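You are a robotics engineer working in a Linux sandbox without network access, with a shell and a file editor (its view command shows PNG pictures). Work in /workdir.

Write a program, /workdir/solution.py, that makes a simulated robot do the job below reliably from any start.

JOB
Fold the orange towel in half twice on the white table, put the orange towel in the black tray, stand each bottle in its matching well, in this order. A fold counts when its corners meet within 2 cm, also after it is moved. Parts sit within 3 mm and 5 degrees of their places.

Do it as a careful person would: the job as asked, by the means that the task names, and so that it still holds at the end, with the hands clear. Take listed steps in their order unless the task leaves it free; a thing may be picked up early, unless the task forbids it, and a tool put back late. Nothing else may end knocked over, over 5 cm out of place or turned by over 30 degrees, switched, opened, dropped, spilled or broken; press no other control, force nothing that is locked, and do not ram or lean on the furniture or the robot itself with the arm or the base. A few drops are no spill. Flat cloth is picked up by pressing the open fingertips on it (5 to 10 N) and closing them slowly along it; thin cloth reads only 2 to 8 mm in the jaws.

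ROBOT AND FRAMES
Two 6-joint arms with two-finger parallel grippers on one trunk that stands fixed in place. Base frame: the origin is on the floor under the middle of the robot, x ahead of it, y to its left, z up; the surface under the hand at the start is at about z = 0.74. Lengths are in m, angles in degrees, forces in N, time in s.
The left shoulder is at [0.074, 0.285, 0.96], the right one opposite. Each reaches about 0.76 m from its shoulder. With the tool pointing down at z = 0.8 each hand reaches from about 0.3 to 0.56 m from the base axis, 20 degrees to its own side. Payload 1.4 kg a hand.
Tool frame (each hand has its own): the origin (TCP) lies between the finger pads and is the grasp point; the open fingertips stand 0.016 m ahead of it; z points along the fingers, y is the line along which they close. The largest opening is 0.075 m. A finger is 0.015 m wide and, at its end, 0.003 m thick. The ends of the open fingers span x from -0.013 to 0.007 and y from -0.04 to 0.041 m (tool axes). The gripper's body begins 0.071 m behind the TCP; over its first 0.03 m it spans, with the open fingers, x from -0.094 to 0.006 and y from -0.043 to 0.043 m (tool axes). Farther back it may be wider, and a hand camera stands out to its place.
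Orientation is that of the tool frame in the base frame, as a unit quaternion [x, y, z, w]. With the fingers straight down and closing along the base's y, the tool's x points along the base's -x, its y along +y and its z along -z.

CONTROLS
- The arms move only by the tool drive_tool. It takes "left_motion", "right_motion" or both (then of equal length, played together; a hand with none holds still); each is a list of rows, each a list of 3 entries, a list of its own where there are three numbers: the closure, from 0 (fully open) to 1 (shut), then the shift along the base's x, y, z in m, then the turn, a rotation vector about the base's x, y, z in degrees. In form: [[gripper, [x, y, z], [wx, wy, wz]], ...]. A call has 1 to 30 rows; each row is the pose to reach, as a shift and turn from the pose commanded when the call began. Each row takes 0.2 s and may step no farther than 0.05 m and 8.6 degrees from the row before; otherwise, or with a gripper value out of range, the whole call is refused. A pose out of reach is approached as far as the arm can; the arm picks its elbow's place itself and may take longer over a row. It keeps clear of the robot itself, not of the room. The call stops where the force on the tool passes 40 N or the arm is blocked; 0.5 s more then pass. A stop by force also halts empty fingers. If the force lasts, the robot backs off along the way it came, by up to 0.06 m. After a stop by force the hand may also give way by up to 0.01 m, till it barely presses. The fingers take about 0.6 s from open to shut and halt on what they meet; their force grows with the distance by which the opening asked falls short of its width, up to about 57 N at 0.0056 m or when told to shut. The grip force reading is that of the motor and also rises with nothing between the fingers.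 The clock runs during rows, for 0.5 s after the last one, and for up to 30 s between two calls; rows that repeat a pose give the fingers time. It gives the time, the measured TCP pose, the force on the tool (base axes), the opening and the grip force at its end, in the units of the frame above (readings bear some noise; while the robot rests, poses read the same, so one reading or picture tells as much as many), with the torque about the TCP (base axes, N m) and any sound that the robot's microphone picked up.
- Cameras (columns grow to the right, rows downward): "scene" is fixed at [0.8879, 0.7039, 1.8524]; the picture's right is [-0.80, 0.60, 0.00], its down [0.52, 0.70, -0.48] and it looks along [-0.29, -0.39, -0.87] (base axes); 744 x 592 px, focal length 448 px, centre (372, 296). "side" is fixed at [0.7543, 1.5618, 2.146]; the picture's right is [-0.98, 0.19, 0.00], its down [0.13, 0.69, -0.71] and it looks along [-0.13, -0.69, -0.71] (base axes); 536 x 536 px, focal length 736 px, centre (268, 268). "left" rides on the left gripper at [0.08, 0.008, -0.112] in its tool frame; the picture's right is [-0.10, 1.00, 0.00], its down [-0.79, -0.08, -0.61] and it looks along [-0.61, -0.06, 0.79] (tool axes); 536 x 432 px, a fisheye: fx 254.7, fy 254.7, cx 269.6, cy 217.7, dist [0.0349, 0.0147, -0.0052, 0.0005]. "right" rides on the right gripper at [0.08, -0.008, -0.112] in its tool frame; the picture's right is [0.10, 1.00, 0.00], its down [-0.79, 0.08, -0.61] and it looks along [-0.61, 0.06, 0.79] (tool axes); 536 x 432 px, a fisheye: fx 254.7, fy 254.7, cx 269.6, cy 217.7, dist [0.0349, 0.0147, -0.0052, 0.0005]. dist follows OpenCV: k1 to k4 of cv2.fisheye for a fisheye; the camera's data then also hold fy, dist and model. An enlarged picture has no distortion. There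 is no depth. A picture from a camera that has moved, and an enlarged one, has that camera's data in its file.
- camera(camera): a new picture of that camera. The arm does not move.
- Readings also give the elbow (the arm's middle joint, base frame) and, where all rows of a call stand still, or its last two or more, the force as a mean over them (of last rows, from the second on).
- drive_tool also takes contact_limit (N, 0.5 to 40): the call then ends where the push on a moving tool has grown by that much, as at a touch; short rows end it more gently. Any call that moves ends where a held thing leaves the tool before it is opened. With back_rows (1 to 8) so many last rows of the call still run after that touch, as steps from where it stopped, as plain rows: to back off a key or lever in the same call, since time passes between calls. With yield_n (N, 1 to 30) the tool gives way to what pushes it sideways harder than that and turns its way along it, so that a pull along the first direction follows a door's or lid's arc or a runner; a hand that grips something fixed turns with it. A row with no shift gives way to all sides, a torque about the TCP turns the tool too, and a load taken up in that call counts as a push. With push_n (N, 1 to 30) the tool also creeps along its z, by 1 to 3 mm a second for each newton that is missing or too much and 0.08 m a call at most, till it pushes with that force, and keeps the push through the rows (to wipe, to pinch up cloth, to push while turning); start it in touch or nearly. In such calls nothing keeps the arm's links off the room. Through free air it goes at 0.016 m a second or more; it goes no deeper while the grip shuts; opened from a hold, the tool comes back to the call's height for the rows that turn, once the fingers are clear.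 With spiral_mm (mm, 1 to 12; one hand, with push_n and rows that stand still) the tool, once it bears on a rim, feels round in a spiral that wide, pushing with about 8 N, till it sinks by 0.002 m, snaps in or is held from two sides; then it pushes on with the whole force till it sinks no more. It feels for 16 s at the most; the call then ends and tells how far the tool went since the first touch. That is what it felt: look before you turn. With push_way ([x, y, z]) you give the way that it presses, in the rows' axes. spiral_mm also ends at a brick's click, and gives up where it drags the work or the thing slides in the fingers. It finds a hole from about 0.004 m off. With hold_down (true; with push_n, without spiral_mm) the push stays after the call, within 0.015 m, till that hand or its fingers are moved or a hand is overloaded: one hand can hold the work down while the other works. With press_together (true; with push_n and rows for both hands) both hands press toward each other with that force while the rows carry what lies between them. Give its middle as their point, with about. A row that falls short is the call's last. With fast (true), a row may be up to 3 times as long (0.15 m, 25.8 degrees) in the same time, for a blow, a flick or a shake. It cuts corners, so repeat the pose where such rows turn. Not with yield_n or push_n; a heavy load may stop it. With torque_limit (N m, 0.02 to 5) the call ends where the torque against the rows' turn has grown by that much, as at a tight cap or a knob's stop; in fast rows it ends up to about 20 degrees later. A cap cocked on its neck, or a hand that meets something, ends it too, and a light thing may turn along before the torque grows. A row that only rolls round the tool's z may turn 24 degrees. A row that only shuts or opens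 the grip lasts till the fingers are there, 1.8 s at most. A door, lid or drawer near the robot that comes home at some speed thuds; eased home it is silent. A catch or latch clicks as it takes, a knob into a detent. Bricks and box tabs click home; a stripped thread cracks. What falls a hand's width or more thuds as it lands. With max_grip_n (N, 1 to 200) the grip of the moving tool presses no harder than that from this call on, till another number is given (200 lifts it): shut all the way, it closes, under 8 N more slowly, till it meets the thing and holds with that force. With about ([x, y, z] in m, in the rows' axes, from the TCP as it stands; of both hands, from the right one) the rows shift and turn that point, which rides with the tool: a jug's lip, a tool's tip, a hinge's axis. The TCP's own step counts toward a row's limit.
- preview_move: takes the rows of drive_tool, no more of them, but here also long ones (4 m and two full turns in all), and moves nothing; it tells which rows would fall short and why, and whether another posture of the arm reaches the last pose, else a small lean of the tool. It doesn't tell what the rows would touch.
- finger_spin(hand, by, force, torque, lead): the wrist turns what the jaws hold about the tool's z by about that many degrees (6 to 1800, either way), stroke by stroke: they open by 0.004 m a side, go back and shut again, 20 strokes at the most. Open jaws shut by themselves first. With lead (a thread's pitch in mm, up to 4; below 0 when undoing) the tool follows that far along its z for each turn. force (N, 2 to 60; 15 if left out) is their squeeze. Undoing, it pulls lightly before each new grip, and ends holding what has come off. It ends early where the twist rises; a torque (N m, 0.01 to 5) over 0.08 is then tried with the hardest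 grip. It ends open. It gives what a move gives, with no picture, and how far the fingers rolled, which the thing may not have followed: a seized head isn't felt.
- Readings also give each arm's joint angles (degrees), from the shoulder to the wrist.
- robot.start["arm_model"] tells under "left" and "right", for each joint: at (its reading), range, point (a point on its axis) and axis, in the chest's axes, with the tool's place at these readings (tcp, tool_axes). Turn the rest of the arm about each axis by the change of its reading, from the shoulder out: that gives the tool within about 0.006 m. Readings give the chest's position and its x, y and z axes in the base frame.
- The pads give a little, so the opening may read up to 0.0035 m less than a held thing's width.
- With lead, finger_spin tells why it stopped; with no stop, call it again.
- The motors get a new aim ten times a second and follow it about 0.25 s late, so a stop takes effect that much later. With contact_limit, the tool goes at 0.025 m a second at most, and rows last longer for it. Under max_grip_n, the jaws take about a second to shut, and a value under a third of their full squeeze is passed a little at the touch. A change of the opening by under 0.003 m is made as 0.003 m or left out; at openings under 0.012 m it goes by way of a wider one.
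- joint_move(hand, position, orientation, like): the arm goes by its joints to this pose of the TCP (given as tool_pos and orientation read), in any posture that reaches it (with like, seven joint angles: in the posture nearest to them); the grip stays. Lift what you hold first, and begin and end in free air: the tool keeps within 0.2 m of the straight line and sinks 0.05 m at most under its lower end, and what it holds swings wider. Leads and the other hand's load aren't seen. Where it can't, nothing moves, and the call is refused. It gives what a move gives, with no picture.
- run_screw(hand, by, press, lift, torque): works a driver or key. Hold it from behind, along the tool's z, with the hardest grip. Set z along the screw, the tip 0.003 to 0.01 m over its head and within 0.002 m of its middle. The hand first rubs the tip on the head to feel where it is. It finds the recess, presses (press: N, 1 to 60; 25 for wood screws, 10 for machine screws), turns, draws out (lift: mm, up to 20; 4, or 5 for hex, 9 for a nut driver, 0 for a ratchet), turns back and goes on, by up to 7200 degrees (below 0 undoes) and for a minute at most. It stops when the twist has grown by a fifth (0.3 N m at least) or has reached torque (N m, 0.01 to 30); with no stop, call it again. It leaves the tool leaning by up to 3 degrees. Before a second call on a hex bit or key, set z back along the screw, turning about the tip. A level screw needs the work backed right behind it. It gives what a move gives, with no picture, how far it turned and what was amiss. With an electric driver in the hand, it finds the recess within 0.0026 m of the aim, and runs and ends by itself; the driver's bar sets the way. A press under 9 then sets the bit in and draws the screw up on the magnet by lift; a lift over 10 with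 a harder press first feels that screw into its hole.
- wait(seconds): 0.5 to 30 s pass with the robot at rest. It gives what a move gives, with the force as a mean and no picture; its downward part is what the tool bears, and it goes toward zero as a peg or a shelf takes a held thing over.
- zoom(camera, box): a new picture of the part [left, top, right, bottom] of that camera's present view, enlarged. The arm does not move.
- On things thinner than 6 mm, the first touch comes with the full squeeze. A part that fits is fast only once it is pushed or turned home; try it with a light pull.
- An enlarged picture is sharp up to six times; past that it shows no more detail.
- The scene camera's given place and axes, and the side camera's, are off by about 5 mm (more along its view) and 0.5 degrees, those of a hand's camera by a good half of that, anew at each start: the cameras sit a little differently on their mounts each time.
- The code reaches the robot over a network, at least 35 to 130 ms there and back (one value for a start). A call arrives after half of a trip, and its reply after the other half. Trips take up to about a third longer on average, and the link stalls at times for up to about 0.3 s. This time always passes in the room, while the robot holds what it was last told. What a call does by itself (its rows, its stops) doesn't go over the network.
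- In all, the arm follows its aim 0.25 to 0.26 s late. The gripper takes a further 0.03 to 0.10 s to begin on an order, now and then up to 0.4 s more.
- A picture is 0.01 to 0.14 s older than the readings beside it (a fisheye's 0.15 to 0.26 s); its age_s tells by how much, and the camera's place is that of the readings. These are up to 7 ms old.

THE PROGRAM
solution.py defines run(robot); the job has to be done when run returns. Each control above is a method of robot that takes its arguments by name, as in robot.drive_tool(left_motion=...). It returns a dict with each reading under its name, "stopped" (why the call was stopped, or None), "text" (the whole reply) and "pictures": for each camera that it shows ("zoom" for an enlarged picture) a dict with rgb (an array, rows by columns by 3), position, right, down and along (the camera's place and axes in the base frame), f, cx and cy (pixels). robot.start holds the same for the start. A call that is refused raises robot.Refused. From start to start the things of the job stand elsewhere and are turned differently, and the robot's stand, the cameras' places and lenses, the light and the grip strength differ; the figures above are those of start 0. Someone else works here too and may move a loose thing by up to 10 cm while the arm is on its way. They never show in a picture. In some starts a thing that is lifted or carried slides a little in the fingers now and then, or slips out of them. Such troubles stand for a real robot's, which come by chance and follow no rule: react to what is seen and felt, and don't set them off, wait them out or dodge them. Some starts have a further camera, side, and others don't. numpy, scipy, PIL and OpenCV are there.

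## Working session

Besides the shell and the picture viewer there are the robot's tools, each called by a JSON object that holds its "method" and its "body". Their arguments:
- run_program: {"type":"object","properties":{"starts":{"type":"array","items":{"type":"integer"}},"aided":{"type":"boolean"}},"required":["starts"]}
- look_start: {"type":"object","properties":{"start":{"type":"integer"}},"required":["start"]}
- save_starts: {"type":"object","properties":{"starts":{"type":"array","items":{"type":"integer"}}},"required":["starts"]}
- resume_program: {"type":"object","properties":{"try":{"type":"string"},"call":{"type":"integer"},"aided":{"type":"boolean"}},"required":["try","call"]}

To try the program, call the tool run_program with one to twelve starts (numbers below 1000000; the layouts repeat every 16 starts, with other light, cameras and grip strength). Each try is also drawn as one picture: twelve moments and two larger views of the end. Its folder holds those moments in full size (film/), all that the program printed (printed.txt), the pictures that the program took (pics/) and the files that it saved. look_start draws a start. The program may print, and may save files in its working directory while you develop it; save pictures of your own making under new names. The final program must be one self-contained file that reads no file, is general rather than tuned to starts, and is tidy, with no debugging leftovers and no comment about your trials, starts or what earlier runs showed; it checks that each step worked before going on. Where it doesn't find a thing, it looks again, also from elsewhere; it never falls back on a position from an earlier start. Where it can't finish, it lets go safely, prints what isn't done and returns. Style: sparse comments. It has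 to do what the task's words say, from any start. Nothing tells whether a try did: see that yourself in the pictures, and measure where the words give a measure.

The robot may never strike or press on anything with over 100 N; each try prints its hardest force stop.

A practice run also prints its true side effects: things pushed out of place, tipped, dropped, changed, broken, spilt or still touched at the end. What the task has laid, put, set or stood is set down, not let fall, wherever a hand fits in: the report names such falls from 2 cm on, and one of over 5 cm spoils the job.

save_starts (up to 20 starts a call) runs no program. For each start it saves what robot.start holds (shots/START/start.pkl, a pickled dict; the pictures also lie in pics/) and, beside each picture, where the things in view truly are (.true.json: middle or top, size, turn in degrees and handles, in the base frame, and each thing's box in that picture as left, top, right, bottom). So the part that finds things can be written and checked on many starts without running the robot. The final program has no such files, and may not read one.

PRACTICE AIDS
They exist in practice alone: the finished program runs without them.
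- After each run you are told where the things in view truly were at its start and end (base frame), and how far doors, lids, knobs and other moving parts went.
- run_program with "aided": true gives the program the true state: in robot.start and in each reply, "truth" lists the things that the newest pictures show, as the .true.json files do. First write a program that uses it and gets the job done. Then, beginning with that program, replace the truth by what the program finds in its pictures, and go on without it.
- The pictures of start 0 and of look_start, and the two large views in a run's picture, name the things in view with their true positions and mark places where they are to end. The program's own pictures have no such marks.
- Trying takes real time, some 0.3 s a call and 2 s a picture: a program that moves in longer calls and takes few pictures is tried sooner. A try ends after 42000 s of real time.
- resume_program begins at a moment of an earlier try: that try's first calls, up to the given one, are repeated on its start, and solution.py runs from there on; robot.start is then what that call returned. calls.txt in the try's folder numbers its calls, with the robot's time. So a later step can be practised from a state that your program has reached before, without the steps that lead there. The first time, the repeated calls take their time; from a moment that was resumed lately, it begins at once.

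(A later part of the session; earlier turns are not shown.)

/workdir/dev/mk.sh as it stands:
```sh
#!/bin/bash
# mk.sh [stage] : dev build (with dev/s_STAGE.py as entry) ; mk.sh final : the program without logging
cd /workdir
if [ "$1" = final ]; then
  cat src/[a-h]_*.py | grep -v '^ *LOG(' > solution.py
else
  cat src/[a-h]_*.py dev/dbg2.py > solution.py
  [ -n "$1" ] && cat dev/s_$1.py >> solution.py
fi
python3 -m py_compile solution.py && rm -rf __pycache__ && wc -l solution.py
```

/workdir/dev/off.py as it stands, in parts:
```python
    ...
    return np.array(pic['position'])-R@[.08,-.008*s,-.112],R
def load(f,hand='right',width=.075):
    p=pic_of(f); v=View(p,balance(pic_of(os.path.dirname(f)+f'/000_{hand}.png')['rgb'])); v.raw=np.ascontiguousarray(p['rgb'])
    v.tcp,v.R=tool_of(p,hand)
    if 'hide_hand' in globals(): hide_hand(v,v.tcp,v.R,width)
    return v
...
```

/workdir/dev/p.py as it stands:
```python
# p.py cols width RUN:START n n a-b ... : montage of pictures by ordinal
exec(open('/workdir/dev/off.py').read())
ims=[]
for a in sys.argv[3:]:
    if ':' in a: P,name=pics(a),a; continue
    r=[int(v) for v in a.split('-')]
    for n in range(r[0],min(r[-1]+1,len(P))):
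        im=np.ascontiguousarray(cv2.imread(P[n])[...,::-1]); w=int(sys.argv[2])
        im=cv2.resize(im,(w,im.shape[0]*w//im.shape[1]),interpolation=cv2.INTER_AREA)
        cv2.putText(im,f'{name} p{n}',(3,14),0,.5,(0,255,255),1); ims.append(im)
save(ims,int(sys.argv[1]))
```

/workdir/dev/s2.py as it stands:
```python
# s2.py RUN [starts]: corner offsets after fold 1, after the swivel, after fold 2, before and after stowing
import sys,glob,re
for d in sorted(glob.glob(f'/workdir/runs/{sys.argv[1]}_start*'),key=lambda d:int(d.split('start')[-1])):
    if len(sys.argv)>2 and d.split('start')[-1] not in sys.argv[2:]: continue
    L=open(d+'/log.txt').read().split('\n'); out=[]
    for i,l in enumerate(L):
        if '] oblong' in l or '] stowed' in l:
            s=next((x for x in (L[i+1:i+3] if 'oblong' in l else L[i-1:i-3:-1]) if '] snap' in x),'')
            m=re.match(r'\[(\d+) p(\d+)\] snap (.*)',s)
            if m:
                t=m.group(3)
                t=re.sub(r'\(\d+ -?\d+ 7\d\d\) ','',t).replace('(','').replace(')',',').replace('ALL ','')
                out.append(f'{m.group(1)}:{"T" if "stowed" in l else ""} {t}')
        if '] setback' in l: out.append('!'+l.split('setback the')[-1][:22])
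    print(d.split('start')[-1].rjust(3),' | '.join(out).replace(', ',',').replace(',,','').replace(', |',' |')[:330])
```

```bash
cd /workdir; python3 dev/pl.py 109; grep -A3 'crash\|setback' runs/109*/log.txt | head; N=150 COLS=8 python3 dev/pulls.py 109; cp /tmp/m.png /tmp/a.png; python3 dev/p.py 4 300 109:1 $(grep '\] snap' runs/109*/log.txt | head -4 | sed 's/.* p\([0-9]*\)\].*/\1/'); python3 -c "
import cv2,numpy as np
a,b=cv2.imread('/tmp/a.png'),cv2.imread('/tmp/m.png'); cv2.imwrite('/tmp/m.png',np.vstack([a,b]))"
```

```text
== 109_start1
 p1   93   2  75   4  -1 |  2  58 NR[317 115] h74
 p5   74 103 142   2   0 | 67 141 NR[270 228] h62  -> FR c1.0 off18 len122 ang9
 p8   69 103 137  10  15 | 73 139 NR[349 150] h67  -> NL c0.0 off91 len253 ang-32
 p11  67   4 162 130   0 |130 114 NR[443 218] h123  -> NR c1.0 off8 len170 ang-51
 p15  70  15 110 133  10 |127  83 NR[327 127] h110  -> FR c1.0 off12 len249 ang-50
 p19  98   1   2   7   6 | 12   0 NR[341  83] h96Traceback (most recent call last):
  File "/workdir/dev/pulls.py", line 14, in <module>
    v=load(f,'left'); t=np.linspace(H,-H,N)
  File "<string>", line 12, in load
  File "<string>", line 5, in pic_of
FileNotFoundError: [Errno 2] No such file or directory: '/workdir/runs/109_start1/pics/000_left.json'
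Traceback (most recent call last):
  File "<string>", line 3, in <module>
    a,b=cv2.imread('/tmp/a.png'),cv2.imread('/tmp/m.png'); cv2.imwrite('/tmp/m.png',np.vstack([a,b]))
                                                                                    ~~~~~~~~~^^^^^^^
ValueError: all the input array dimensions except for the concatenation axis must match exactly, but along dimension 1, the array at index 0 has size 1440 and the array at index 1 has size 1200
```

View /tmp/m.png

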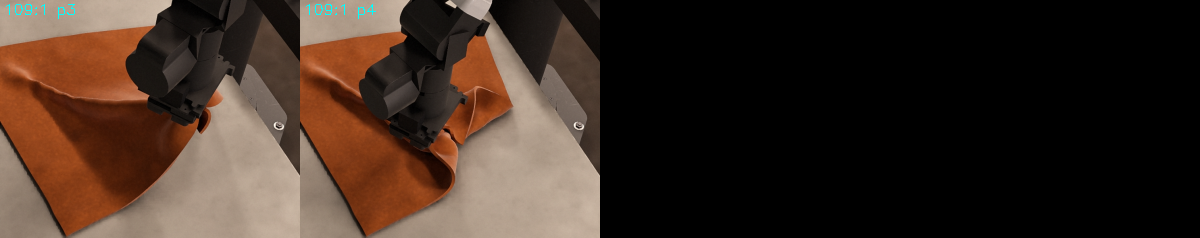

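```bash
cd /workdir; sed -i "s|def load(f,hand='right',width=.075):|def load(f,hand='right',width=.075):\n    if not os.path.exists(os.path.dirname(f)+f'/000_{hand}.png'):\n        import shutil; [shutil.copy(g,os.path.dirname(f)) for g in glob.glob(sorted(glob.glob('/workdir/runs/*_start'+f.split('_start')[-1].split('/')[0]+f'/pics/000_{hand}.png'))[0][:-4]+'.*')]|" dev/off.py; dev/mk.sh tb
```

```text
2071 solution.py
```

{"method": "run_program", "body": {"starts": [1,2,3,4,7,9,10,11,12,13,14,15], "aided": true}}

```text
start 1: the program ran to its end; ended at 1139 s after 774 calls; force stops 0; side effects: none; picture: runs/110_start1/film.png
truly, at the start (base frame, m): orange towel middle [0.506, 0.284, 0.761], its own corners [[0.497, 0.341, 0.743], [0.38, 0.297, 0.743], [0.609, 0.182, 0.745], [0.541, 0.387, 0.744]], 31% lying open; white table top [0.6, 0.065, 0.74], turned -90.0 degrees; black tray top [0.42, -0.158, 0.744], turned -90.0 degrees; glaze bottle middle [0.331, -0.355, 0.795], turned 174.0 degrees; polish bottle middle [0.449, -0.423, 0.795], turned 26.0 degrees; sealant bottle middle [0.375, -0.418, 0.79], turned -113.0 degrees; compound bottle middle [0.449, -0.331, 0.79], turned 153.0 degrees; wax bottle middle [0.698, -0.322, 0.785], turned 121.0 degrees; black tray middle [0.42, -0.125, 0.755], turned -90.0 degrees
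truly, at the end (base frame, m): orange towel middle [0.432, -0.15, 0.756], its own corners [[0.373, -0.254, 0.761], [0.363, -0.254, 0.756], [0.368, -0.237, 0.753], [0.358, -0.246, 0.747]], 27% lying open; white table top [0.6, 0.065, 0.74], turned -90.0 degrees; black tray top [0.42, -0.158, 0.744], turned -90.0 degrees; glaze bottle middle [0.529, -0.005, 0.799], turned -116.0 degrees; polish bottle middle [0.473, -0.006, 0.799], turned 56.0 degrees; sealant bottle middle [0.419, -0.005, 0.794], turned -93.0 degrees; compound bottle middle [0.365, -0.005, 0.794], turned 152.0 degrees; wax bottle middle [0.313, -0.004, 0.789], turned 173.0 degrees; black tray middle [0.42, -0.125, 0.755], turned -90.0 degrees

start 2: the program ran to its end; ended at 914 s after 620 calls; force stops 0; side effects: none; picture: runs/110_start2/film.png
truly, at the start (base frame, m): orange towel middle [0.401, 0.299, 0.761], its own corners [[0.381, 0.376, 0.743], [0.305, 0.28, 0.743], [0.555, 0.202, 0.746], [0.42, 0.399, 0.753]], 31% lying open; white table top [0.5, 0.165, 0.74], turned -90.0 degrees; black tray top [0.32, -0.058, 0.744], turned -90.0 degrees; glaze bottle middle [0.23, -0.24, 0.795], turned -153.0 degrees; polish bottle middle [0.319, -0.304, 0.795], turned 35.0 degrees; sealant bottle middle [0.592, -0.2, 0.79], turned -62.0 degrees; compound bottle middle [0.459, -0.337, 0.79], turned 74.0 degrees; wax bottle middle [0.611, -0.043, 0.785], turned -3.0 degrees; black tray middle [0.32, -0.025, 0.755], turned -90.0 degrees; timing belt middle [0.38, -0.685, 0.751], turned 0.0 degrees; brown kit box lid flap middle [0.335, -0.791, 0.741], turned to 0.0 degrees (shut 90.0, open 0.0)
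truly, at the end (base frame, m): orange towel middle [0.33, -0.061, 0.756], its own corners [[0.25, -0.15, 0.76], [0.248, -0.151, 0.755], [0.253, -0.157, 0.752], [0.261, -0.141, 0.767]], 26% lying open; white table top [0.5, 0.165, 0.74], turned -90.0 degrees; black tray top [0.32, -0.058, 0.744], turned -90.0 degrees; glaze bottle middle [0.429, 0.094, 0.799], turned -12.0 degrees; polish bottle middle [0.373, 0.095, 0.799], turned 15.0 degrees; sealant bottle middle [0.321, 0.094, 0.794], turned -43.0 degrees; compound bottle middle [0.265, 0.095, 0.794], turned -7.0 degrees; wax bottle middle [0.213, 0.094, 0.789], turned 126.0 degrees; black tray middle [0.32, -0.025, 0.755], turned -90.0 degrees
truly, parts that move: brown kit box lid flap turns from 90 (shut) to 0 (open) degrees: 0 at the start, 0 to 0 on the way, 0 at the end

start 3: the program ran to its end; ended at 673 s after 476 calls; force stops 0; side effects: none; picture: runs/110_start3/film.png
truly, at the start (base frame, m): orange towel middle [0.486, 0.254, 0.76], its own corners [[0.396, 0.308, 0.743], [0.38, 0.19, 0.743], [0.67, 0.215, 0.745], [0.472, 0.356, 0.745]], 33% lying open; white table top [0.6, 0.065, 0.74], turned -90.0 degrees; black tray top [0.42, -0.158, 0.744], turned -90.0 degrees; glaze bottle middle [0.506, -0.456, 0.795], turned -60.0 degrees; polish bottle middle [0.4, -0.483, 0.795], turned 138.0 degrees; sealant bottle middle [0.682, -0.286, 0.79], turned 160.0 degrees; compound bottle middle [0.368, -0.352, 0.79], turned 158.0 degrees; wax bottle middle [0.59, -0.333, 0.785], turned 37.0 degrees; black tray middle [0.42, -0.125, 0.755], turned -90.0 degrees; timing belt middle [0.48, -0.785, 0.751], turned 0.0 degrees; brown kit box lid flap middle [0.435, -0.891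, 0.741], turned to 0.0 degrees (shut 90.0, open 0.0)
truly, at the end (base frame, m): orange towel middle [0.437, -0.166, 0.756], its own corners [[0.355, -0.251, 0.766], [0.353, -0.252, 0.756], [0.353, -0.254, 0.751], [0.365, -0.251, 0.77]], 25% lying open; white table top [0.6, 0.065, 0.74], turned -90.0 degrees; black tray top [0.42, -0.158, 0.744], turned -90.0 degrees; glaze bottle middle [0.529, -0.005, 0.799], turned -7.0 degrees; polish bottle middle [0.474, -0.007, 0.799], turned 179.0 degrees; sealant bottle middle [0.421, -0.006, 0.794], turned 177.0 degrees; compound bottle middle [0.365, -0.006, 0.794], turned 167.0 degrees; wax bottle middle [0.313, -0.005, 0.789], turned 86.0 degrees; black tray middle [0.42, -0.125, 0.755], turned -90.0 degrees
truly, parts that move: brown kit box lid flap turns from 90 (shut) to 0 (open) degrees: 0 at the start, 0 to 0 on the way, 0 at the end

start 4: the program ran to its end; ended at 884 s after 634 calls; force stops 0; side effects: none; picture: runs/110_start4/film.png
truly, at the start (base frame, m): orange towel middle [0.543, 0.241, 0.76], its own corners [[0.516, 0.29, 0.743], [0.416, 0.228, 0.743], [0.679, 0.142, 0.745], [0.58, 0.362, 0.744]], 34% lying open; white table top [0.65, 0.015, 0.74], turned -90.0 degrees; black tray top [0.47, -0.208, 0.744], turned -90.0 degrees; glaze bottle middle [0.37, -0.38, 0.795], turned -150.0 degrees; polish bottle middle [0.534, -0.501, 0.795], turned -34.0 degrees; sealant bottle middle [0.709, -0.353, 0.79], turned -66.0 degrees; compound bottle middle [0.383, -0.514, 0.79], turned -171.0 degrees; wax bottle middle [0.491, -0.424, 0.785], turned 53.0 degrees; black tray middle [0.47, -0.175, 0.755], turned -90.0 degrees
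truly, at the end (base frame, m): orange towel middle [0.481, -0.199, 0.757], its own corners [[0.376, -0.143, 0.763], [0.382, -0.128, 0.754], [0.379, -0.141, 0.751], [0.377, -0.167, 0.767]], 27% lying open; white table top [0.65, 0.015, 0.74], turned -90.0 degrees; black tray top [0.469, -0.207, 0.744], turned -90.0 degrees; glaze bottle middle [0.578, -0.056, 0.799], turned -111.0 degrees; polish bottle middle [0.525, -0.056, 0.799], turned -4.0 degrees; sealant bottle middle [0.469, -0.054, 0.794], turned -75.0 degrees; compound bottle middle [0.416, -0.055, 0.794], turned -132.0 degrees; wax bottle middle [0.362, -0.054, 0.789], turned 94.0 degrees; black tray middle [0.469, -0.174, 0.755], turned -90.0 degrees
truly, parts that move: brown kit box lid flap turns from 90 (shut) to 0 (open) degrees: 0 at the start, 0 to 0 on the way, 0 at the end

start 7: the program ran to its end; ended at 651 s after 440 calls; force stops 0; side effects: none; picture: runs/110_start7/film.png
truly, at the start (base frame, m): orange towel middle [0.398, 0.407, 0.759], its own corners [[0.324, 0.462, 0.743], [0.294, 0.348, 0.743], [0.573, 0.357, 0.745], [0.408, 0.523, 0.743]], 31% lying open; white table top [0.55, 0.115, 0.74], turned -90.0 degrees; black tray top [0.37, -0.108, 0.744], turned -90.0 degrees; glaze bottle middle [0.327, -0.305, 0.795], turned 20.0 degrees; polish bottle middle [0.395, -0.37, 0.795], turned 10.0 degrees; sealant bottle middle [0.257, -0.414, 0.79], turned 83.0 degrees; compound bottle middle [0.481, -0.403, 0.79], turned 16.0 degrees; wax bottle middle [0.638, -0.307, 0.785], turned 86.0 degrees; black tray middle [0.37, -0.075, 0.755], turned -90.0 degrees
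truly, at the end (base frame, m): orange towel middle [0.383, -0.114, 0.756], its own corners [[0.304, -0.204, 0.762], [0.301, -0.206, 0.755], [0.307, -0.204, 0.749], [0.311, -0.203, 0.767]], 26% lying open; white table top [0.55, 0.115, 0.74], turned -90.0 degrees; black tray top [0.37, -0.107, 0.744], turned -90.0 degrees; glaze bottle middle [0.479, 0.044, 0.799], turned 30.0 degrees; polish bottle middle [0.424, 0.045, 0.799], turned 20.0 degrees; sealant bottle middle [0.37, 0.045, 0.794], turned 164.0 degrees; compound bottle middle [0.316, 0.046, 0.794], turned 26.0 degrees; wax bottle middle [0.264, 0.046, 0.789], turned 166.0 degrees; black tray middle [0.37, -0.074, 0.755], turned -90.0 degrees
truly, parts that move: brown kit box lid flap turns from 90 (shut) to 0 (open) degrees: 0 at the start, 0 to 0 on the way, 0 at the end

start 9: the program ran to its end; ended at 855 s after 575 calls; force stops 0; side effects: none; picture: runs/110_start9/film.png
truly, at the start (base frame, m): orange towel middle [0.547, 0.208, 0.759], its own corners [[0.536, 0.275, 0.744], [0.444, 0.196, 0.743], [0.683, 0.078, 0.745], [0.569, 0.313, 0.745]], 33% lying open; white table top [0.65, 0.015, 0.74], turned -90.0 degrees; black tray top [0.47, -0.208, 0.744], turned -90.0 degrees; glaze bottle middle [0.366, -0.401, 0.795], turned -32.0 degrees; polish bottle middle [0.578, -0.475, 0.795], turned -21.0 degrees; sealant bottle middle [0.5, -0.46, 0.79], turned -180.0 degrees; compound bottle middle [0.461, -0.383, 0.79], turned -35.0 degrees; wax bottle middle [0.689, -0.463, 0.785], turned 178.0 degrees; black tray middle [0.47, -0.175, 0.755], turned -90.0 degrees
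truly, at the end (base frame, m): orange towel middle [0.482, -0.19, 0.755], its own corners [[0.385, -0.138, 0.767], [0.384, -0.117, 0.753], [0.394, -0.112, 0.752], [0.39, -0.118, 0.747]], 27% lying open; white table top [0.65, 0.015, 0.74], turned -90.0 degrees; black tray top [0.469, -0.207, 0.744], turned -90.0 degrees; glaze bottle middle [0.578, -0.056, 0.799], turned 19.0 degrees; polish bottle middle [0.524, -0.056, 0.799], turned -22.0 degrees; sealant bottle middle [0.469, -0.055, 0.794], turned -142.0 degrees; compound bottle middle [0.415, -0.055, 0.794], turned -26.0 degrees; wax bottle middle [0.361, -0.054, 0.789], turned -163.0 degrees; black tray middle [0.469, -0.174, 0.755], turned -90.0 degrees

start 10: the program ran to its end; ended at 734 s after 514 calls; force stops 0; side effects: none; picture: runs/110_start10/film.png
truly, at the start (base frame, m): orange towel middle [0.391, 0.441, 0.758], its own corners [[0.297, 0.494, 0.743], [0.282, 0.376, 0.743], [0.572, 0.387, 0.745], [0.384, 0.566, 0.743]], 36% lying open; white table top [0.5, 0.165, 0.74], turned -90.0 degrees; black tray top [0.32, -0.058, 0.744], turned -90.0 degrees; glaze bottle middle [0.537, -0.105, 0.795], turned 32.0 degrees; polish bottle middle [0.228, -0.286, 0.795], turned -157.0 degrees; sealant bottle middle [0.314, -0.278, 0.79], turned -179.0 degrees; compound bottle middle [0.374, -0.335, 0.79], turned 69.0 degrees; wax bottle middle [0.691, -0.154, 0.785], turned -141.0 degrees; black tray middle [0.32, -0.025, 0.755], turned -90.0 degrees
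truly, at the end (base frame, m): orange towel middle [0.33, -0.059, 0.755], its own corners [[0.25, -0.145, 0.763], [0.251, -0.156, 0.753], [0.249, -0.154, 0.747], [0.263, -0.148, 0.765]], 26% lying open; white table top [0.5, 0.165, 0.74], turned -90.0 degrees; black tray top [0.32, -0.058, 0.744], turned -90.0 degrees; glaze bottle middle [0.429, 0.094, 0.799], turned 62.0 degrees; polish bottle middle [0.374, 0.095, 0.799], turned 63.0 degrees; sealant bottle middle [0.319, 0.094, 0.794], turned 161.0 degrees; compound bottle middle [0.265, 0.094, 0.794], turned 58.0 degrees; wax bottle middle [0.213, 0.094, 0.789], turned -2.0 degrees; black tray middle [0.32, -0.025, 0.755], turned -90.0 degrees

start 11: the program ran to its end; ended at 689 s after 460 calls; force stops 0; side effects: none; picture: runs/110_start11/film.png
truly, at the start (base frame, m): orange towel middle [0.482, 0.33, 0.759], its own corners [[0.441, 0.406, 0.744], [0.368, 0.296, 0.743], [0.646, 0.242, 0.745], [0.479, 0.433, 0.747]], 32% lying open; white table top [0.65, 0.115, 0.74], turned -90.0 degrees; black tray top [0.47, -0.108, 0.744], turned -90.0 degrees; glaze bottle middle [0.496, -0.403, 0.795], turned -163.0 degrees; polish bottle middle [0.49, -0.294, 0.795], turned -110.0 degrees; sealant bottle middle [0.338, -0.301, 0.79], turned 148.0 degrees; compound bottle middle [0.413, -0.314, 0.79], turned 54.0 degrees; wax bottle middle [0.42, -0.432, 0.785], turned 91.0 degrees; black tray middle [0.47, -0.075, 0.755], turned -90.0 degrees
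truly, at the end (base frame, m): orange towel middle [0.474, -0.113, 0.756], its own corners [[0.392, -0.207, 0.758], [0.394, -0.206, 0.752], [0.396, -0.199, 0.747], [0.413, -0.211, 0.765]], 27% lying open; white table top [0.65, 0.115, 0.74], turned -90.0 degrees; black tray top [0.471, -0.108, 0.744], turned -90.0 degrees; glaze bottle middle [0.58, 0.045, 0.799], turned -123.0 degrees; polish bottle middle [0.526, 0.045, 0.799], turned -140.0 degrees; sealant bottle middle [0.471, 0.044, 0.794], turned 168.0 degrees; compound bottle middle [0.417, 0.044, 0.794], turned 64.0 degrees; wax bottle middle [0.364, 0.045, 0.789], turned 124.0 degrees; black tray middle [0.471, -0.075, 0.755], turned -90.0 degrees
truly, parts that move: brown kit box lid flap turns from 90 (shut) to 0 (open) degrees: 0 at the start, 0 to 0 on the way, 0 at the end

start 12: the program ran to its end; ended at 732 s after 508 calls; force stops 0; side effects: none; picture: runs/110_start12/film.png
truly, at the start (base frame, m): orange towel middle [0.568, 0.34, 0.758], its own corners [[0.517, 0.393, 0.743], [0.452, 0.284, 0.743], [0.734, 0.286, 0.746], [0.581, 0.444, 0.743]], 36% lying open; white table top [0.65, 0.115, 0.74], turned -90.0 degrees; black tray top [0.47, -0.108, 0.744], turned -90.0 degrees; glaze bottle middle [0.397, -0.325, 0.795], turned 175.0 degrees; polish bottle middle [0.549, -0.28, 0.795], turned -102.0 degrees; sealant bottle middle [0.729, -0.203, 0.79], turned 67.0 degrees; compound bottle middle [0.321, -0.295, 0.79], turned -160.0 degrees; wax bottle middle [0.527, -0.355, 0.785], turned 179.0 degrees; black tray middle [0.47, -0.075, 0.755], turned -90.0 degrees; timing belt middle [0.53, -0.735, 0.751], turned 0.0 degrees; brown kit box lid flap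 middle [0.485, -0.841, 0.741], turned to 0.0 degrees (shut 90.0, open 0.0); brown kit box left lid wing middle [0.374, -0.943, 0.741], turned to 0.0 degrees (shut 90.0, open 0.0)
truly, at the end (base frame, m): orange towel middle [0.481, -0.097, 0.756], its own corners [[0.415, -0.193, 0.757], [0.414, -0.199, 0.748], [0.409, -0.195, 0.747], [0.428, -0.185, 0.764]], 26% lying open; white table top [0.65, 0.115, 0.74], turned -90.0 degrees; black tray top [0.47, -0.109, 0.744], turned -90.0 degrees; glaze bottle middle [0.579, 0.045, 0.799], turned 161.0 degrees; polish bottle middle [0.525, 0.045, 0.799], turned -112.0 degrees; sealant bottle middle [0.471, 0.045, 0.794], turned 56.0 degrees; compound bottle middle [0.416, 0.043, 0.794], turned -150.0 degrees; wax bottle middle [0.363, 0.043, 0.789], turned -161.0 degrees; black tray middle [0.47, -0.076, 0.755], turned -90.0 degrees
truly, parts that move: brown kit box lid flap turns from 90 (shut) to 0 (open) degrees: 0 at the start, 0 to 0 on the way, 0 at the end; brown kit box left lid wing turns from 90 (shut) to 0 (open) degrees: 0 at the start, 0 to 0 on the way, 0 at the end

start 13: the program ran to its end; ended at 1385 s after 927 calls; force stops 0; side effects: none; picture: runs/110_start13/film.png
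truly, at the start (base frame, m): orange towel middle [0.463, 0.168, 0.761], its own corners [[0.446, 0.237, 0.743], [0.363, 0.152, 0.743], [0.596, 0.103, 0.743], [0.467, 0.261, 0.757]], 29% lying open; white table top [0.65, 0.015, 0.74], turned -90.0 degrees; black tray top [0.47, -0.208, 0.744], turned -90.0 degrees; glaze bottle middle [0.339, -0.383, 0.795], turned 102.0 degrees; polish bottle middle [0.507, -0.378, 0.795], turned -86.0 degrees; sealant bottle middle [0.317, -0.462, 0.79], turned 25.0 degrees; compound bottle middle [0.4, -0.479, 0.79], turned -57.0 degrees; wax bottle middle [0.639, -0.391, 0.785], turned -43.0 degrees; black tray middle [0.47, -0.175, 0.755], turned -90.0 degrees
truly, at the end (base frame, m): orange towel middle [0.567, 0.189, 0.752], its own corners [[0.749, 0.351, 0.743], [0.596, 0.054, 0.746], [0.359, 0.078, 0.743], [0.656, 0.122, 0.746]], 39% lying open; white table top [0.65, 0.015, 0.74], turned -90.0 degrees; black tray top [0.432, -0.127, 0.744], turned -54.0 degrees; glaze bottle middle [0.339, -0.383, 0.795], turned 102.0 degrees; polish bottle middle [0.507, -0.378, 0.795], turned -86.0 degrees; sealant bottle middle [0.317, -0.462, 0.79], turned 25.0 degrees; compound bottle middle [0.4, -0.479, 0.79], turned -57.0 degrees; wax bottle middle [0.639, -0.391, 0.785], turned -43.0 degrees; black tray middle [0.412, -0.101, 0.755], turned -54.0 degrees

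start 14: the program ran to its end; ended at 771 s after 544 calls; force stops 0; side effects: none; picture: runs/110_start14/film.png
truly, at the start (base frame, m): orange towel middle [0.505, 0.301, 0.761], its own corners [[0.462, 0.36, 0.743], [0.394, 0.252, 0.743], [0.676, 0.253, 0.745], [0.519, 0.42, 0.744]], 30% lying open; white table top [0.65, 0.115, 0.74], turned -90.0 degrees; black tray top [0.47, -0.108, 0.744], turned -90.0 degrees; glaze bottle middle [0.437, -0.388, 0.795], turned -154.0 degrees; polish bottle middle [0.514, -0.387, 0.795], turned -126.0 degrees; sealant bottle middle [0.534, -0.306, 0.79], turned -42.0 degrees; compound bottle middle [0.339, -0.334, 0.79], turned 60.0 degrees; wax bottle middle [0.788, -0.207, 0.785], turned 98.0 degrees; black tray middle [0.47, -0.075, 0.755], turned -90.0 degrees
truly, at the end (base frame, m): orange towel middle [0.48, -0.111, 0.76], its own corners [[0.402, -0.207, 0.756], [0.409, -0.209, 0.75], [0.408, -0.198, 0.747], [0.418, -0.211, 0.762]], 23% lying open; white table top [0.65, 0.115, 0.74], turned -90.0 degrees; black tray top [0.47, -0.108, 0.744], turned -90.0 degrees; glaze bottle middle [0.597, 0.071, 0.825], turned -104.0 degrees; polish bottle middle [0.525, 0.045, 0.799], turned -45.0 degrees; sealant bottle middle [0.47, 0.044, 0.794], turned 1.0 degrees; compound bottle middle [0.415, 0.045, 0.794], turned 83.0 degrees; wax bottle middle [0.363, 0.044, 0.789], turned 128.0 degrees; black tray middle [0.47, -0.075, 0.755], turned -90.0 degrees
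truly, parts that move: brown kit box lid flap turns from 90 (shut) to 0 (open) degrees: 0 at the start, 0 to 0 on the way, 0 at the end

start 15: the program ran to its end; ended at 669 s after 479 calls; force stops 0; side effects: none; picture: runs/110_start15/film.png
truly, at the start (base frame, m): orange towel middle [0.442, 0.337, 0.759], its own corners [[0.431, 0.39, 0.743], [0.325, 0.319, 0.743], [0.594, 0.226, 0.747], [0.461, 0.445, 0.745]], 34% lying open; white table top [0.55, 0.115, 0.74], turned -90.0 degrees; black tray top [0.37, -0.108, 0.744], turned -90.0 degrees; glaze bottle middle [0.284, -0.402, 0.795], turned 40.0 degrees; polish bottle middle [0.578, -0.117, 0.795], turned 149.0 degrees; sealant bottle middle [0.736, -0.26, 0.79], turned 174.0 degrees; compound bottle middle [0.405, -0.394, 0.79], turned 57.0 degrees; wax bottle middle [0.394, -0.316, 0.785], turned 118.0 degrees; black tray middle [0.37, -0.075, 0.755], turned -90.0 degrees
truly, at the end (base frame, m): orange towel middle [0.368, -0.125, 0.759], its own corners [[0.299, -0.214, 0.784], [0.296, -0.217, 0.76], [0.305, -0.223, 0.76], [0.3, -0.212, 0.79]], 24% lying open; white table top [0.55, 0.115, 0.74], turned -90.0 degrees; black tray top [0.37, -0.108, 0.744], turned -90.0 degrees; glaze bottle middle [0.479, 0.044, 0.799], turned 150.0 degrees; polish bottle middle [0.424, 0.043, 0.799], turned 139.0 degrees; sealant bottle middle [0.37, 0.044, 0.794], turned 175.0 degrees; compound bottle middle [0.315, 0.045, 0.794], turned 85.0 degrees; wax bottle middle [0.263, 0.044, 0.789], turned -168.0 degrees; black tray middle [0.37, -0.075, 0.755], turned -90.0 degrees
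truly, parts that move: brown kit box lid flap turns from 90 (shut) to 0 (open) degrees: 0 at the start, 0 to 0 on the way, 0 at the end
```

```bash
cd /workdir; python3 dev/s2.py 110; python3 dev/pl.py 110 | awk '/==/{if(n)printf "%s:%d ",s,n; s=$2;n=0;next}{n++}END{print s":"n}' | sed 's/110_start//g'; grep -H 'setback\|traymoved\|crash\|\] left' runs/110_start{1,13,14,15}/log.txt | sed 's/runs.110_start//; s/.log.txt//' | cut -c1-120
```

```text
  1 485: -20 -5 7,1 -10 11,| 493: 10 0 12,5 -20 7,| 555: 28 10 -21 2,0 5 5,-3 1 13| 567: 27 20 8 4,-5 -2 5,-2 -6 14| 578: 30 -3 -6 4,11 18 5,6 -12 13| 589: 31 1 -7 4,-1 21 5,11 -8 13| 626:T 18 10 9 6,5 -8 9,15 -8 14
  2 344: -1 -1 12,0 -8 6,| 356: 7 0 6,0 0 12,| 413: 18 0 1 7,9 -11 12,-9 -12 20| 424: 19 0 -1 9,7 11 13,16 -6 21| 435: 19 1 -1 8,-5 10 13,14 8 21| 467:T 18 -5 6 3,-3 7 8,8 16 15
  3 180: -7 -2 8,-5 -12 11,| 192: 11 -4 10,3 -7 8,| 254: 15 5 -6 3,-1 -2 10,-9 -1 16| 266: 21 4 5 4,2 -1 10,1 -16 15| 277: 25 -1 7 3,3 0 9,16 -12 15| 288: 26 -2 7 3,3 1 9,18 -9 14| 320:T 12 0 2 5,2 3 15,12 3 19
  4 322: -6 -3 7,3 -15 9,| 333: 16 2 8,4 -6 7,| 395: 16 6 -3 2,-10 1 10,-10 -1 16| 407: 17 6 2 2,-7 -8 10,-6 -10 17| 418: 18 6 4 3,-5 -9 11,-4 -11 18| 429: 18 6 3 2,-5 -9 10,-4 -12 17| 461:T 39 2 12 3,-4 -3 12,-2 -27 16
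  7 ! towel is not where it | 167: 3 -3 10,2 -14 11,| 179: 14 2 10,3 3 11,| 236: 12 5 4 6,-2 3 11,-6 -1 20| 248: 15 -4 3 5,-4 -5 11,1 -11 21| 259: 16 -4 -4 6,3 -5 12,12 -3 22| 296:T 10 -6 -2 6,-3 0 13,4 1 18
  9 272: -8 -10 11,4 -13 15,| 283: 12 4 14,12 -9 11,| 340: 15 10 -6 5,6 2 8,-5 -4 22| 352: 19 8 9 5,-2 6 8,0 -8 20| 363: 20 5 11 5,-4 4 8,2 -9 20| 374: 21 8 9 5,-2 4 7,0 -10 20| 406:T 28 4 6 5,-6 1 6,-5 -20 20
 10 ! towel is not where it | ! fingers did not catch | 245: 2 -7 11,3 -10 4,| 256: 9 3 5,6 2 12,| 313: 16 1 3 8,5 -10 13,-10 -9 25| 324: 17 -3 0 8,7 8 13,12 -8 25| 335: 18 -1 -3 8,-3 9 13,14 4 25| 367:T 15 2 -2 6,1 9 16,14 6 18
 11 ! fingers did not catch | 171: 1 -2 10,-4 -7 11,| 182: 7 -4 11,2 1 10,| 245: 16 2 2 6,5 -5 12,-9 2 22| 256: 19 -2 1 6,3 5 12,0 -14 22| 267: 19 -2 -2 6,-2 3 12,12 -10 23| 304:T 20 -2 -7 5,-3 -7 11,17 -11 18
 12 179: 1 3 13,-3 -14 14,| 190: 13 -4 12,-4 2 14,| 252: 12 0 1 6,0 -7 13,-10 0 24| 263: 13 -2 -1 6,6 0 13,0 -12 24| 274: 15 1 -1 6,2 6 12,13 -4 24| 317:T 21 5 -4 1,6 2 10,19 10 17| ! towel hangs out of th | ! blue bottle is not wh
 13 ! towel is out of reach | ! fingers did not catch | ! towel is out of reach | ! hand did not get down | ! hand did not get down | ! towel is not where it | ! towel would not lie f | ! tray is not to be see | ! tray is not to be see | ! tray is not to be see | ! tray is not to be see | ! tray is not to be see | ! tray is not to b
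 14 161: 10 3 11,-3 -9 11,| 172: 9 -3 9,-4 10 11,| 234: 14 -3 12 4,-2 8 11,-11 9 24| 245: 20 -11 -5 5,-8 -4 11,-9 -18 24| 256: 23 -6 -10 5,-5 -9 11,5 -22 24| 267: 23 0 -12 5,0 -11 11,15 -18 24| 304:T 16 1 -11 3,-6 -9 9,10 -13 15| !re is no room to move  | ! white bottle is not w | ! white bottle is not w | !re is no room to move  | 
 15 172: -3 -2 6,-1 -10 12,| 184: 10 -1 11,3 -3 6,| 242: 6 4 -4 4,2 -1 9,0 -3 17| 253: 5 2 2 6,-1 1 11,1 -3 19| 264: 7 -2 2 6,0 -2 11,4 -2 19| 306:T 12 9 -6 0,3 3 24,4 5 30
1:20 2:14 3:5 4:12 7:5 9:10 10:9 11:5 12:5 13:21 14:4 15:5
1:[773 p166] left ()
13:[225 p44] setback the towel is out of reach
13:[280 p54] setback the fingers did not catch the towel
13:[361 p68] setback the towel is out of reach
13:[565 p100] setback the hand did not get down to the table
13:[580 p102] setback the hand did not get down to the table
13:[590 p104] setback the towel is not where it was
13:[710 p124] setback the towel would not lie flat
13:[721 p125] traymoved [-58.  74.   0.]
13:[742 p132] setback the tray is not to be seen
13:[768 p140] setback the tray is not to be seen
13:[794 p148] setback the tray is not to be seen
13:[820 p156] setback the tray is not to be seen
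13:[846 p164] setback the tray is not to be seen
13:[872 p172] setback the tray is not to be seen
13:[898 p180] setback the tray is not to be seen
13:[924 p188] setback the tray is not to be seen
13:[926 p188] left (green yellow blue red white)
14:[310 p81] setback there is no room to move the white bottle
14:[324 p85] setback the white bottle is not where it was
14:[335 p88] setback the white bottle is not where it was
14:[346 p91] setback there is no room to move the red bottle
14:[387 p101] setback the red bottle is not where it was
14:[521 p132] setback the wells are not where they were
14:[530 p134] setback there is no room to move the white bottle
14:[541 p137] setback the white bottle is not where it was
14:[543 p137] left (white)
15:[478 p116] left ()
```

```bash
cd /workdir; cat runs/110_start13/printed.txt | head -5; sed -n '700,724p' runs/110_start13/calls.txt | cut -c1-110; sed -n '/stage bottles/,$p' runs/110_start14/log.txt | grep -i 'white\|setback\|red' | cut -c1-150 | head -40
```

```text
700 1116.6 s wait
701 1116.7 s camera
702 1118.0 s drive_tool
703 1119.6 s drive_tool
704 1120.4 s drive_tool
705 1124.3 s drive_tool
706 1126.1 s drive_tool
707 1128.5 s drive_tool
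708 1129.7 s drive_tool
709 1130.5 s drive_tool
710 1131.8 s drive_tool
711 1133.0 s drive_tool
712 1133.8 s drive_tool
713 1135.2 s drive_tool
714 1136.4 s drive_tool
715 1137.5 s drive_tool
716 1138.3 s drive_tool
717 1139.1 s drive_tool
718 1142.1 s drive_tool
719 1144.4 s drive_tool
720 1145.6 s wait
721 1145.7 s camera
722 1147.4 s drive_tool
723 1148.5 s wait
724 1148.6 s camera
[307 p80] inspect red 0.4400 0.0000 [0. 0. 0.]
[307 p80] inspect white 0.2800 0.0000 [0. 0. 0.]
[310 p81] spot red True 1.4862 0.8548 0.5833 foot [ 539.  -396.4  736.4] err [25.3 -8.7 -3.6]
[310 p81] spot red True 0.9744 0.6452 0.0000 foot [ 369.8 -105.5  761.1] err [-132.   287.5   19.4]
[310 p81] spot red False 1.5642 0.8387 0.6667 foot [ 528.5 -392.2  744.3] err [ 67.5 -15.9 -40.3]
[310 p81] spot red False 1.4125 0.7742 0.9457 foot [535.6  46.2 769.5] err [-10.5 389.6 -15.8]
[310 p81] spot red False 1.2558 0.8387 0.4109 foot [494.   23.  792.8] err [ 28.7 385.5  -9.4]
[310 p81] spot red False 1.1250 0.7581 0.6219 foot [513.4  22.  785.9] err [-49.5 384.2  -4.2]
[310 p81] spot red False 1.0516 0.8710 0.8305 foot [ 649.4 -414.5  743.2] err [ 81.1 -29.5 -42.9]
[310 p81] spot white True 1.6453 0.6129 0.7763 foot [321.  -62.5 743.6] err [-116.6  324.8    3.6]
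[310 p81] spot white True 1.5516 0.4677 0.8327 foot [ 330.5 -238.9  740. ] err [-106.5  149.1    0. ]
[310 p81] spot white True 1.4435 0.4516 0.9481 foot [ 314.5 -126.9  740. ] err [-122.5  261.1    0. ]
[310 p81] spot white True 1.3896 0.5161 0.9474 foot [307.3 -92.2 744.8] err [-130.8  296.6    4.8]
[310 p81] spot white True 1.3657 0.4516 0.6667 foot [ 324.1 -170.6  740.3] err [-113.1  217.3    0.3]
[310 p81] spot white False 1.8762 0.5968 0.7682 foot [705.1 -57.2 733.2] err [217.5 346.5 -47.1]
[310 p81] spot white False 1.7564 0.4032 0.8333 foot [681.5 -70.9 783. ] err [189.5 317.1 -12. ]
[310 p81] spot white False 1.7473 0.5161 0.8367 foot [640.1  31.4 777.8] err [169.4 376.  -14. ]
[310 p81] spot white False 1.7428 0.9194 0.8347 foot [598.2  64.3 756.9] err [147.2 401.8 -21.7]
[310 p81] spot white False 1.7404 0.6129 0.7422 foot [702.  -25.7 735.7] err [212.5 372.5 -46.3]
[310 p81] setback there is no room to move the white bottle
[315 p82] inspect red 0.4400 0.0000 [0. 0. 0.]
[315 p82] inspect white 0.2800 0.0000 [0. 0. 0.]
[318 p83] spot red True 1.4960 1.0000 0.8929 foot [ 539.5 -401.6  733.1] err [ 25.3 -14.5  -6.9]
[318 p83] spot white True 1.4398 0.4355 0.8969 foot [ 873.3 -469.3  740. ] err [436.3 -81.3   0. ]
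[318 p83] spot white True 1.3293 0.2075 0.4293 foot [ 625.3 -445.3  740. ] err [188.3 -57.3   0. ]
[318 p83] spot white True 1.2954 0.4151 0.5455 foot [ 553.3 -245.3  740. ] err [116.3 142.7   0. ]
[318 p83] spot white True 1.2949 0.5484 0.8372 foot [ 849.5 -489.2  745.3] err [ 412.2 -101.2    5.3]
[318 p83] spot white True 1.2561 0.1935 0.3575 foot [ 713.3 -445.3  740. ] err [276.3 -57.3   0. ]
[318 p83] spot white False 1.7117 0.8548 0.9062 foot [608.7  45.  762.4] err [134.8 394.6 -18.9]
[318 p83] spot white False 1.6848 0.3871 0.9723 foot [ 718.4 -155.5  761. ] err [228.3 246.7 -34. ]
[318 p83] spot white False 1.6321 0.3710 0.9174 foot [688.2 -54.4 761. ] err [212.3 294.7 -34. ]
[318 p83] spot white False 1.6251 0.8387 0.0000 foot [610.5   0.3 749.7] err [161.5 340.3 -21.1]
[318 p83] spot white False 1.6218 0.4516 1.0000 foot [656.2  41.6 783. ] err [180.3 390.7 -12. ]
[321 p84] spot white True 1.6492 0.5000 0.9854 foot [ 313.3 -229.3  740. ] err [-123.7  158.7    0. ]
[321 p84] spot white True 1.5857 0.5645 0.8925 foot [311.7 -78.5 744. ] err [-123.6  309.4    4. ]
[321 p84] spot white True 1.5743 0.4032 0.8837 foot [ 305.3 -173.3  740. ] err [-131.7  214.7    0. ]
[321 p84] spot white True 1.4563 0.5000 0.9167 foot [ 313.5 -140.5  739.1] err [-123.3  247.4   -0.9]
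[321 p84] spot white True 1.3869 1.0000 0.8017 foot [ 464.7 -395.7  741.8] err [27.3 -7.2  1.8]
[321 p84] plan white True 0.0155 0.0155 ((-0.0000 45.0000) (30.0000 45.0000)) [0.5951 0.045  0.744 ] [0. 0. 1.]
[324 p85] spot white True 1.4048 0.9744 0.0000 foot [ 459.5 -399.8  741. ] err [ 21.  -11.4   1. ]
```

```bash
cd /workdir; python3 dev/p.py 4 300 110:13 123-126 110:14 79-82 127-134
```

```text
(no output)
```

View /tmp/m.png

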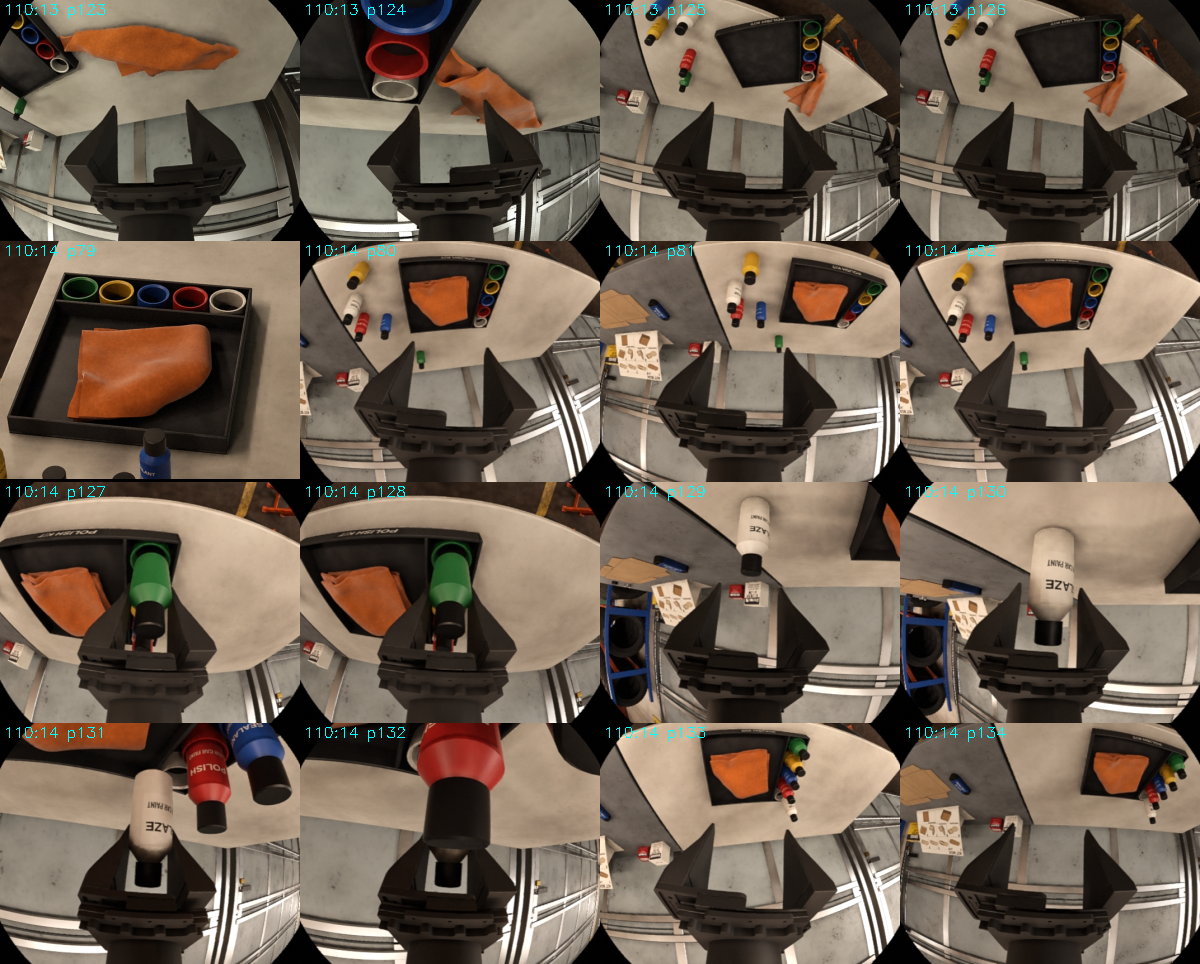

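```bash
cd /workdir; grep -h 'mount\|offsets\|\] tray' runs/110_start14/log.txt | cut -c1-170; grep -h 'mount\|offsets' runs/093_start14/log.txt | cut -c1-170; for s in 1 2 3 4 7 9 10 11 12 13 15; do echo -n "$s: "; grep -h 'mount' runs/110_start$s/log.txt | awk '{printf "%s%s %s ", $1,substr($4,1,1),$NF}'; echo; done
```

```text
[4 p1] mount right [-1.0255 -0.6014  0.    ] 0.9667
[7 p2] tray right [469.  -94.1 751. ] [ 0.8  3.  -3.9]
[10 p3] tray right [471.9 -72.  750.9] [ 1.2  3.3 -1.7]
[13 p4] tray right [488.4 -73.1 769.2] [ 0.8846 -0.4692  0.9115]
[16 p5] tray right [492.  -74.1 774.7] [ 0.2063 -0.1715  0.6003]
[19 p6] tray right [491.8 -72.7 773. ] [ 0.925  -0.2806  0.9257]
[23 p7] tray left [466.  -81.7 757.8] [ 1.0753  0.6788 -0.9547]
[26 p8] tray left [495.6 -69.9 771.4] [-0.792  -0.0997  1.3703]
[29 p9] tray left [492.1 -73.3 766.2] [-0.3086  0.3644  0.4477]
[32 p10] tray left [492.7 -72.3 770.2] [-0.1438 -0.3117  0.4105]
[35 p11] tray left [488.6 -73.2 767.7] [0.3148 0.0794 0.0939]
[36 p11] offsets [-0.8  0.9 -1.9 -2.3 -0.7 -5.7] [ 1.4322  0.7502 -1.3653 -0.7015  0.3779 -0.0718] [490.9 -75.2] 0.4240 0.5867
[4 p1] mount right [-1.7 -0.4  0. ] 0.9667
[36 p11] offsets [-0.7  1.  -2.  -2.3 -0.7 -5.7] [ 1.6  0.6 -1.2 -0.8  0.4  0. ] [491.3 -73.8] 0.4757 0.5969
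1: [32l 0.8667 [39l 0.9333 [93l 1.0000 
2: [4r 0.9667 [29l 0.8667 [42l 0.9000 [213l 0.9333 
3: [7r 0.9000 [10r 0.9333 [16r 0.9667 
4: [23l 1.0000 
7: [4r 0.9667 [26l 0.9333 [42l 0.9667 
9: [23l 1.0000 
10: [4r 1.0000 
11: [4r 0.9000 [7r 0.9667 [35l 0.9333 [97l 1.0000 
12: [4r 1.0000 [23l 1.0000 
13: [7r 1.0000 [277l 0.8667 
15: [4r 1.0000 [23l 0.8667 [26l 0.9333 [58l 0.9667 
```

```bash
cd /workdir; a=""; for s in 1 2 3 4 7 9 10 11 12 15; do a="$a 110:$s $(grep '\] stowed' runs/110_start$s/log.txt | sed 's/.* p\([0-9]*\)\].*/\1/')"; done; python3 dev/p.py 5 240 $a; grep -h '\] stowed' runs/110_start{1,2,3,7,10,11,12,14,15}/log.txt | cut -d' ' -f4-
```

```text
[ -88.3 -101.6] [124.6 118. ] 0.2936 0.9423
[ -84.2 -102.1] [112. 107.] 0.2684 0.9216
[ -74.9 -104.3] [125.1  94. ] 0.2894 0.9377
[ -80.1 -102.5] [112.  101.3] 0.2699 0.9060
[ -86.  -102.1] [117.4 108.1] 0.2738 0.9339
[ -95.5 -108.3] [116.2 104.4] 0.2950 0.9283
[-92. -96.] [136.3 129.3] 0.2962 0.9041
[ -85.9 -109.7] [136.  104.2] 0.2728 0.8154
[ -99.1 -119.5] [104.6  93.6] 0.2677 0.9096
```

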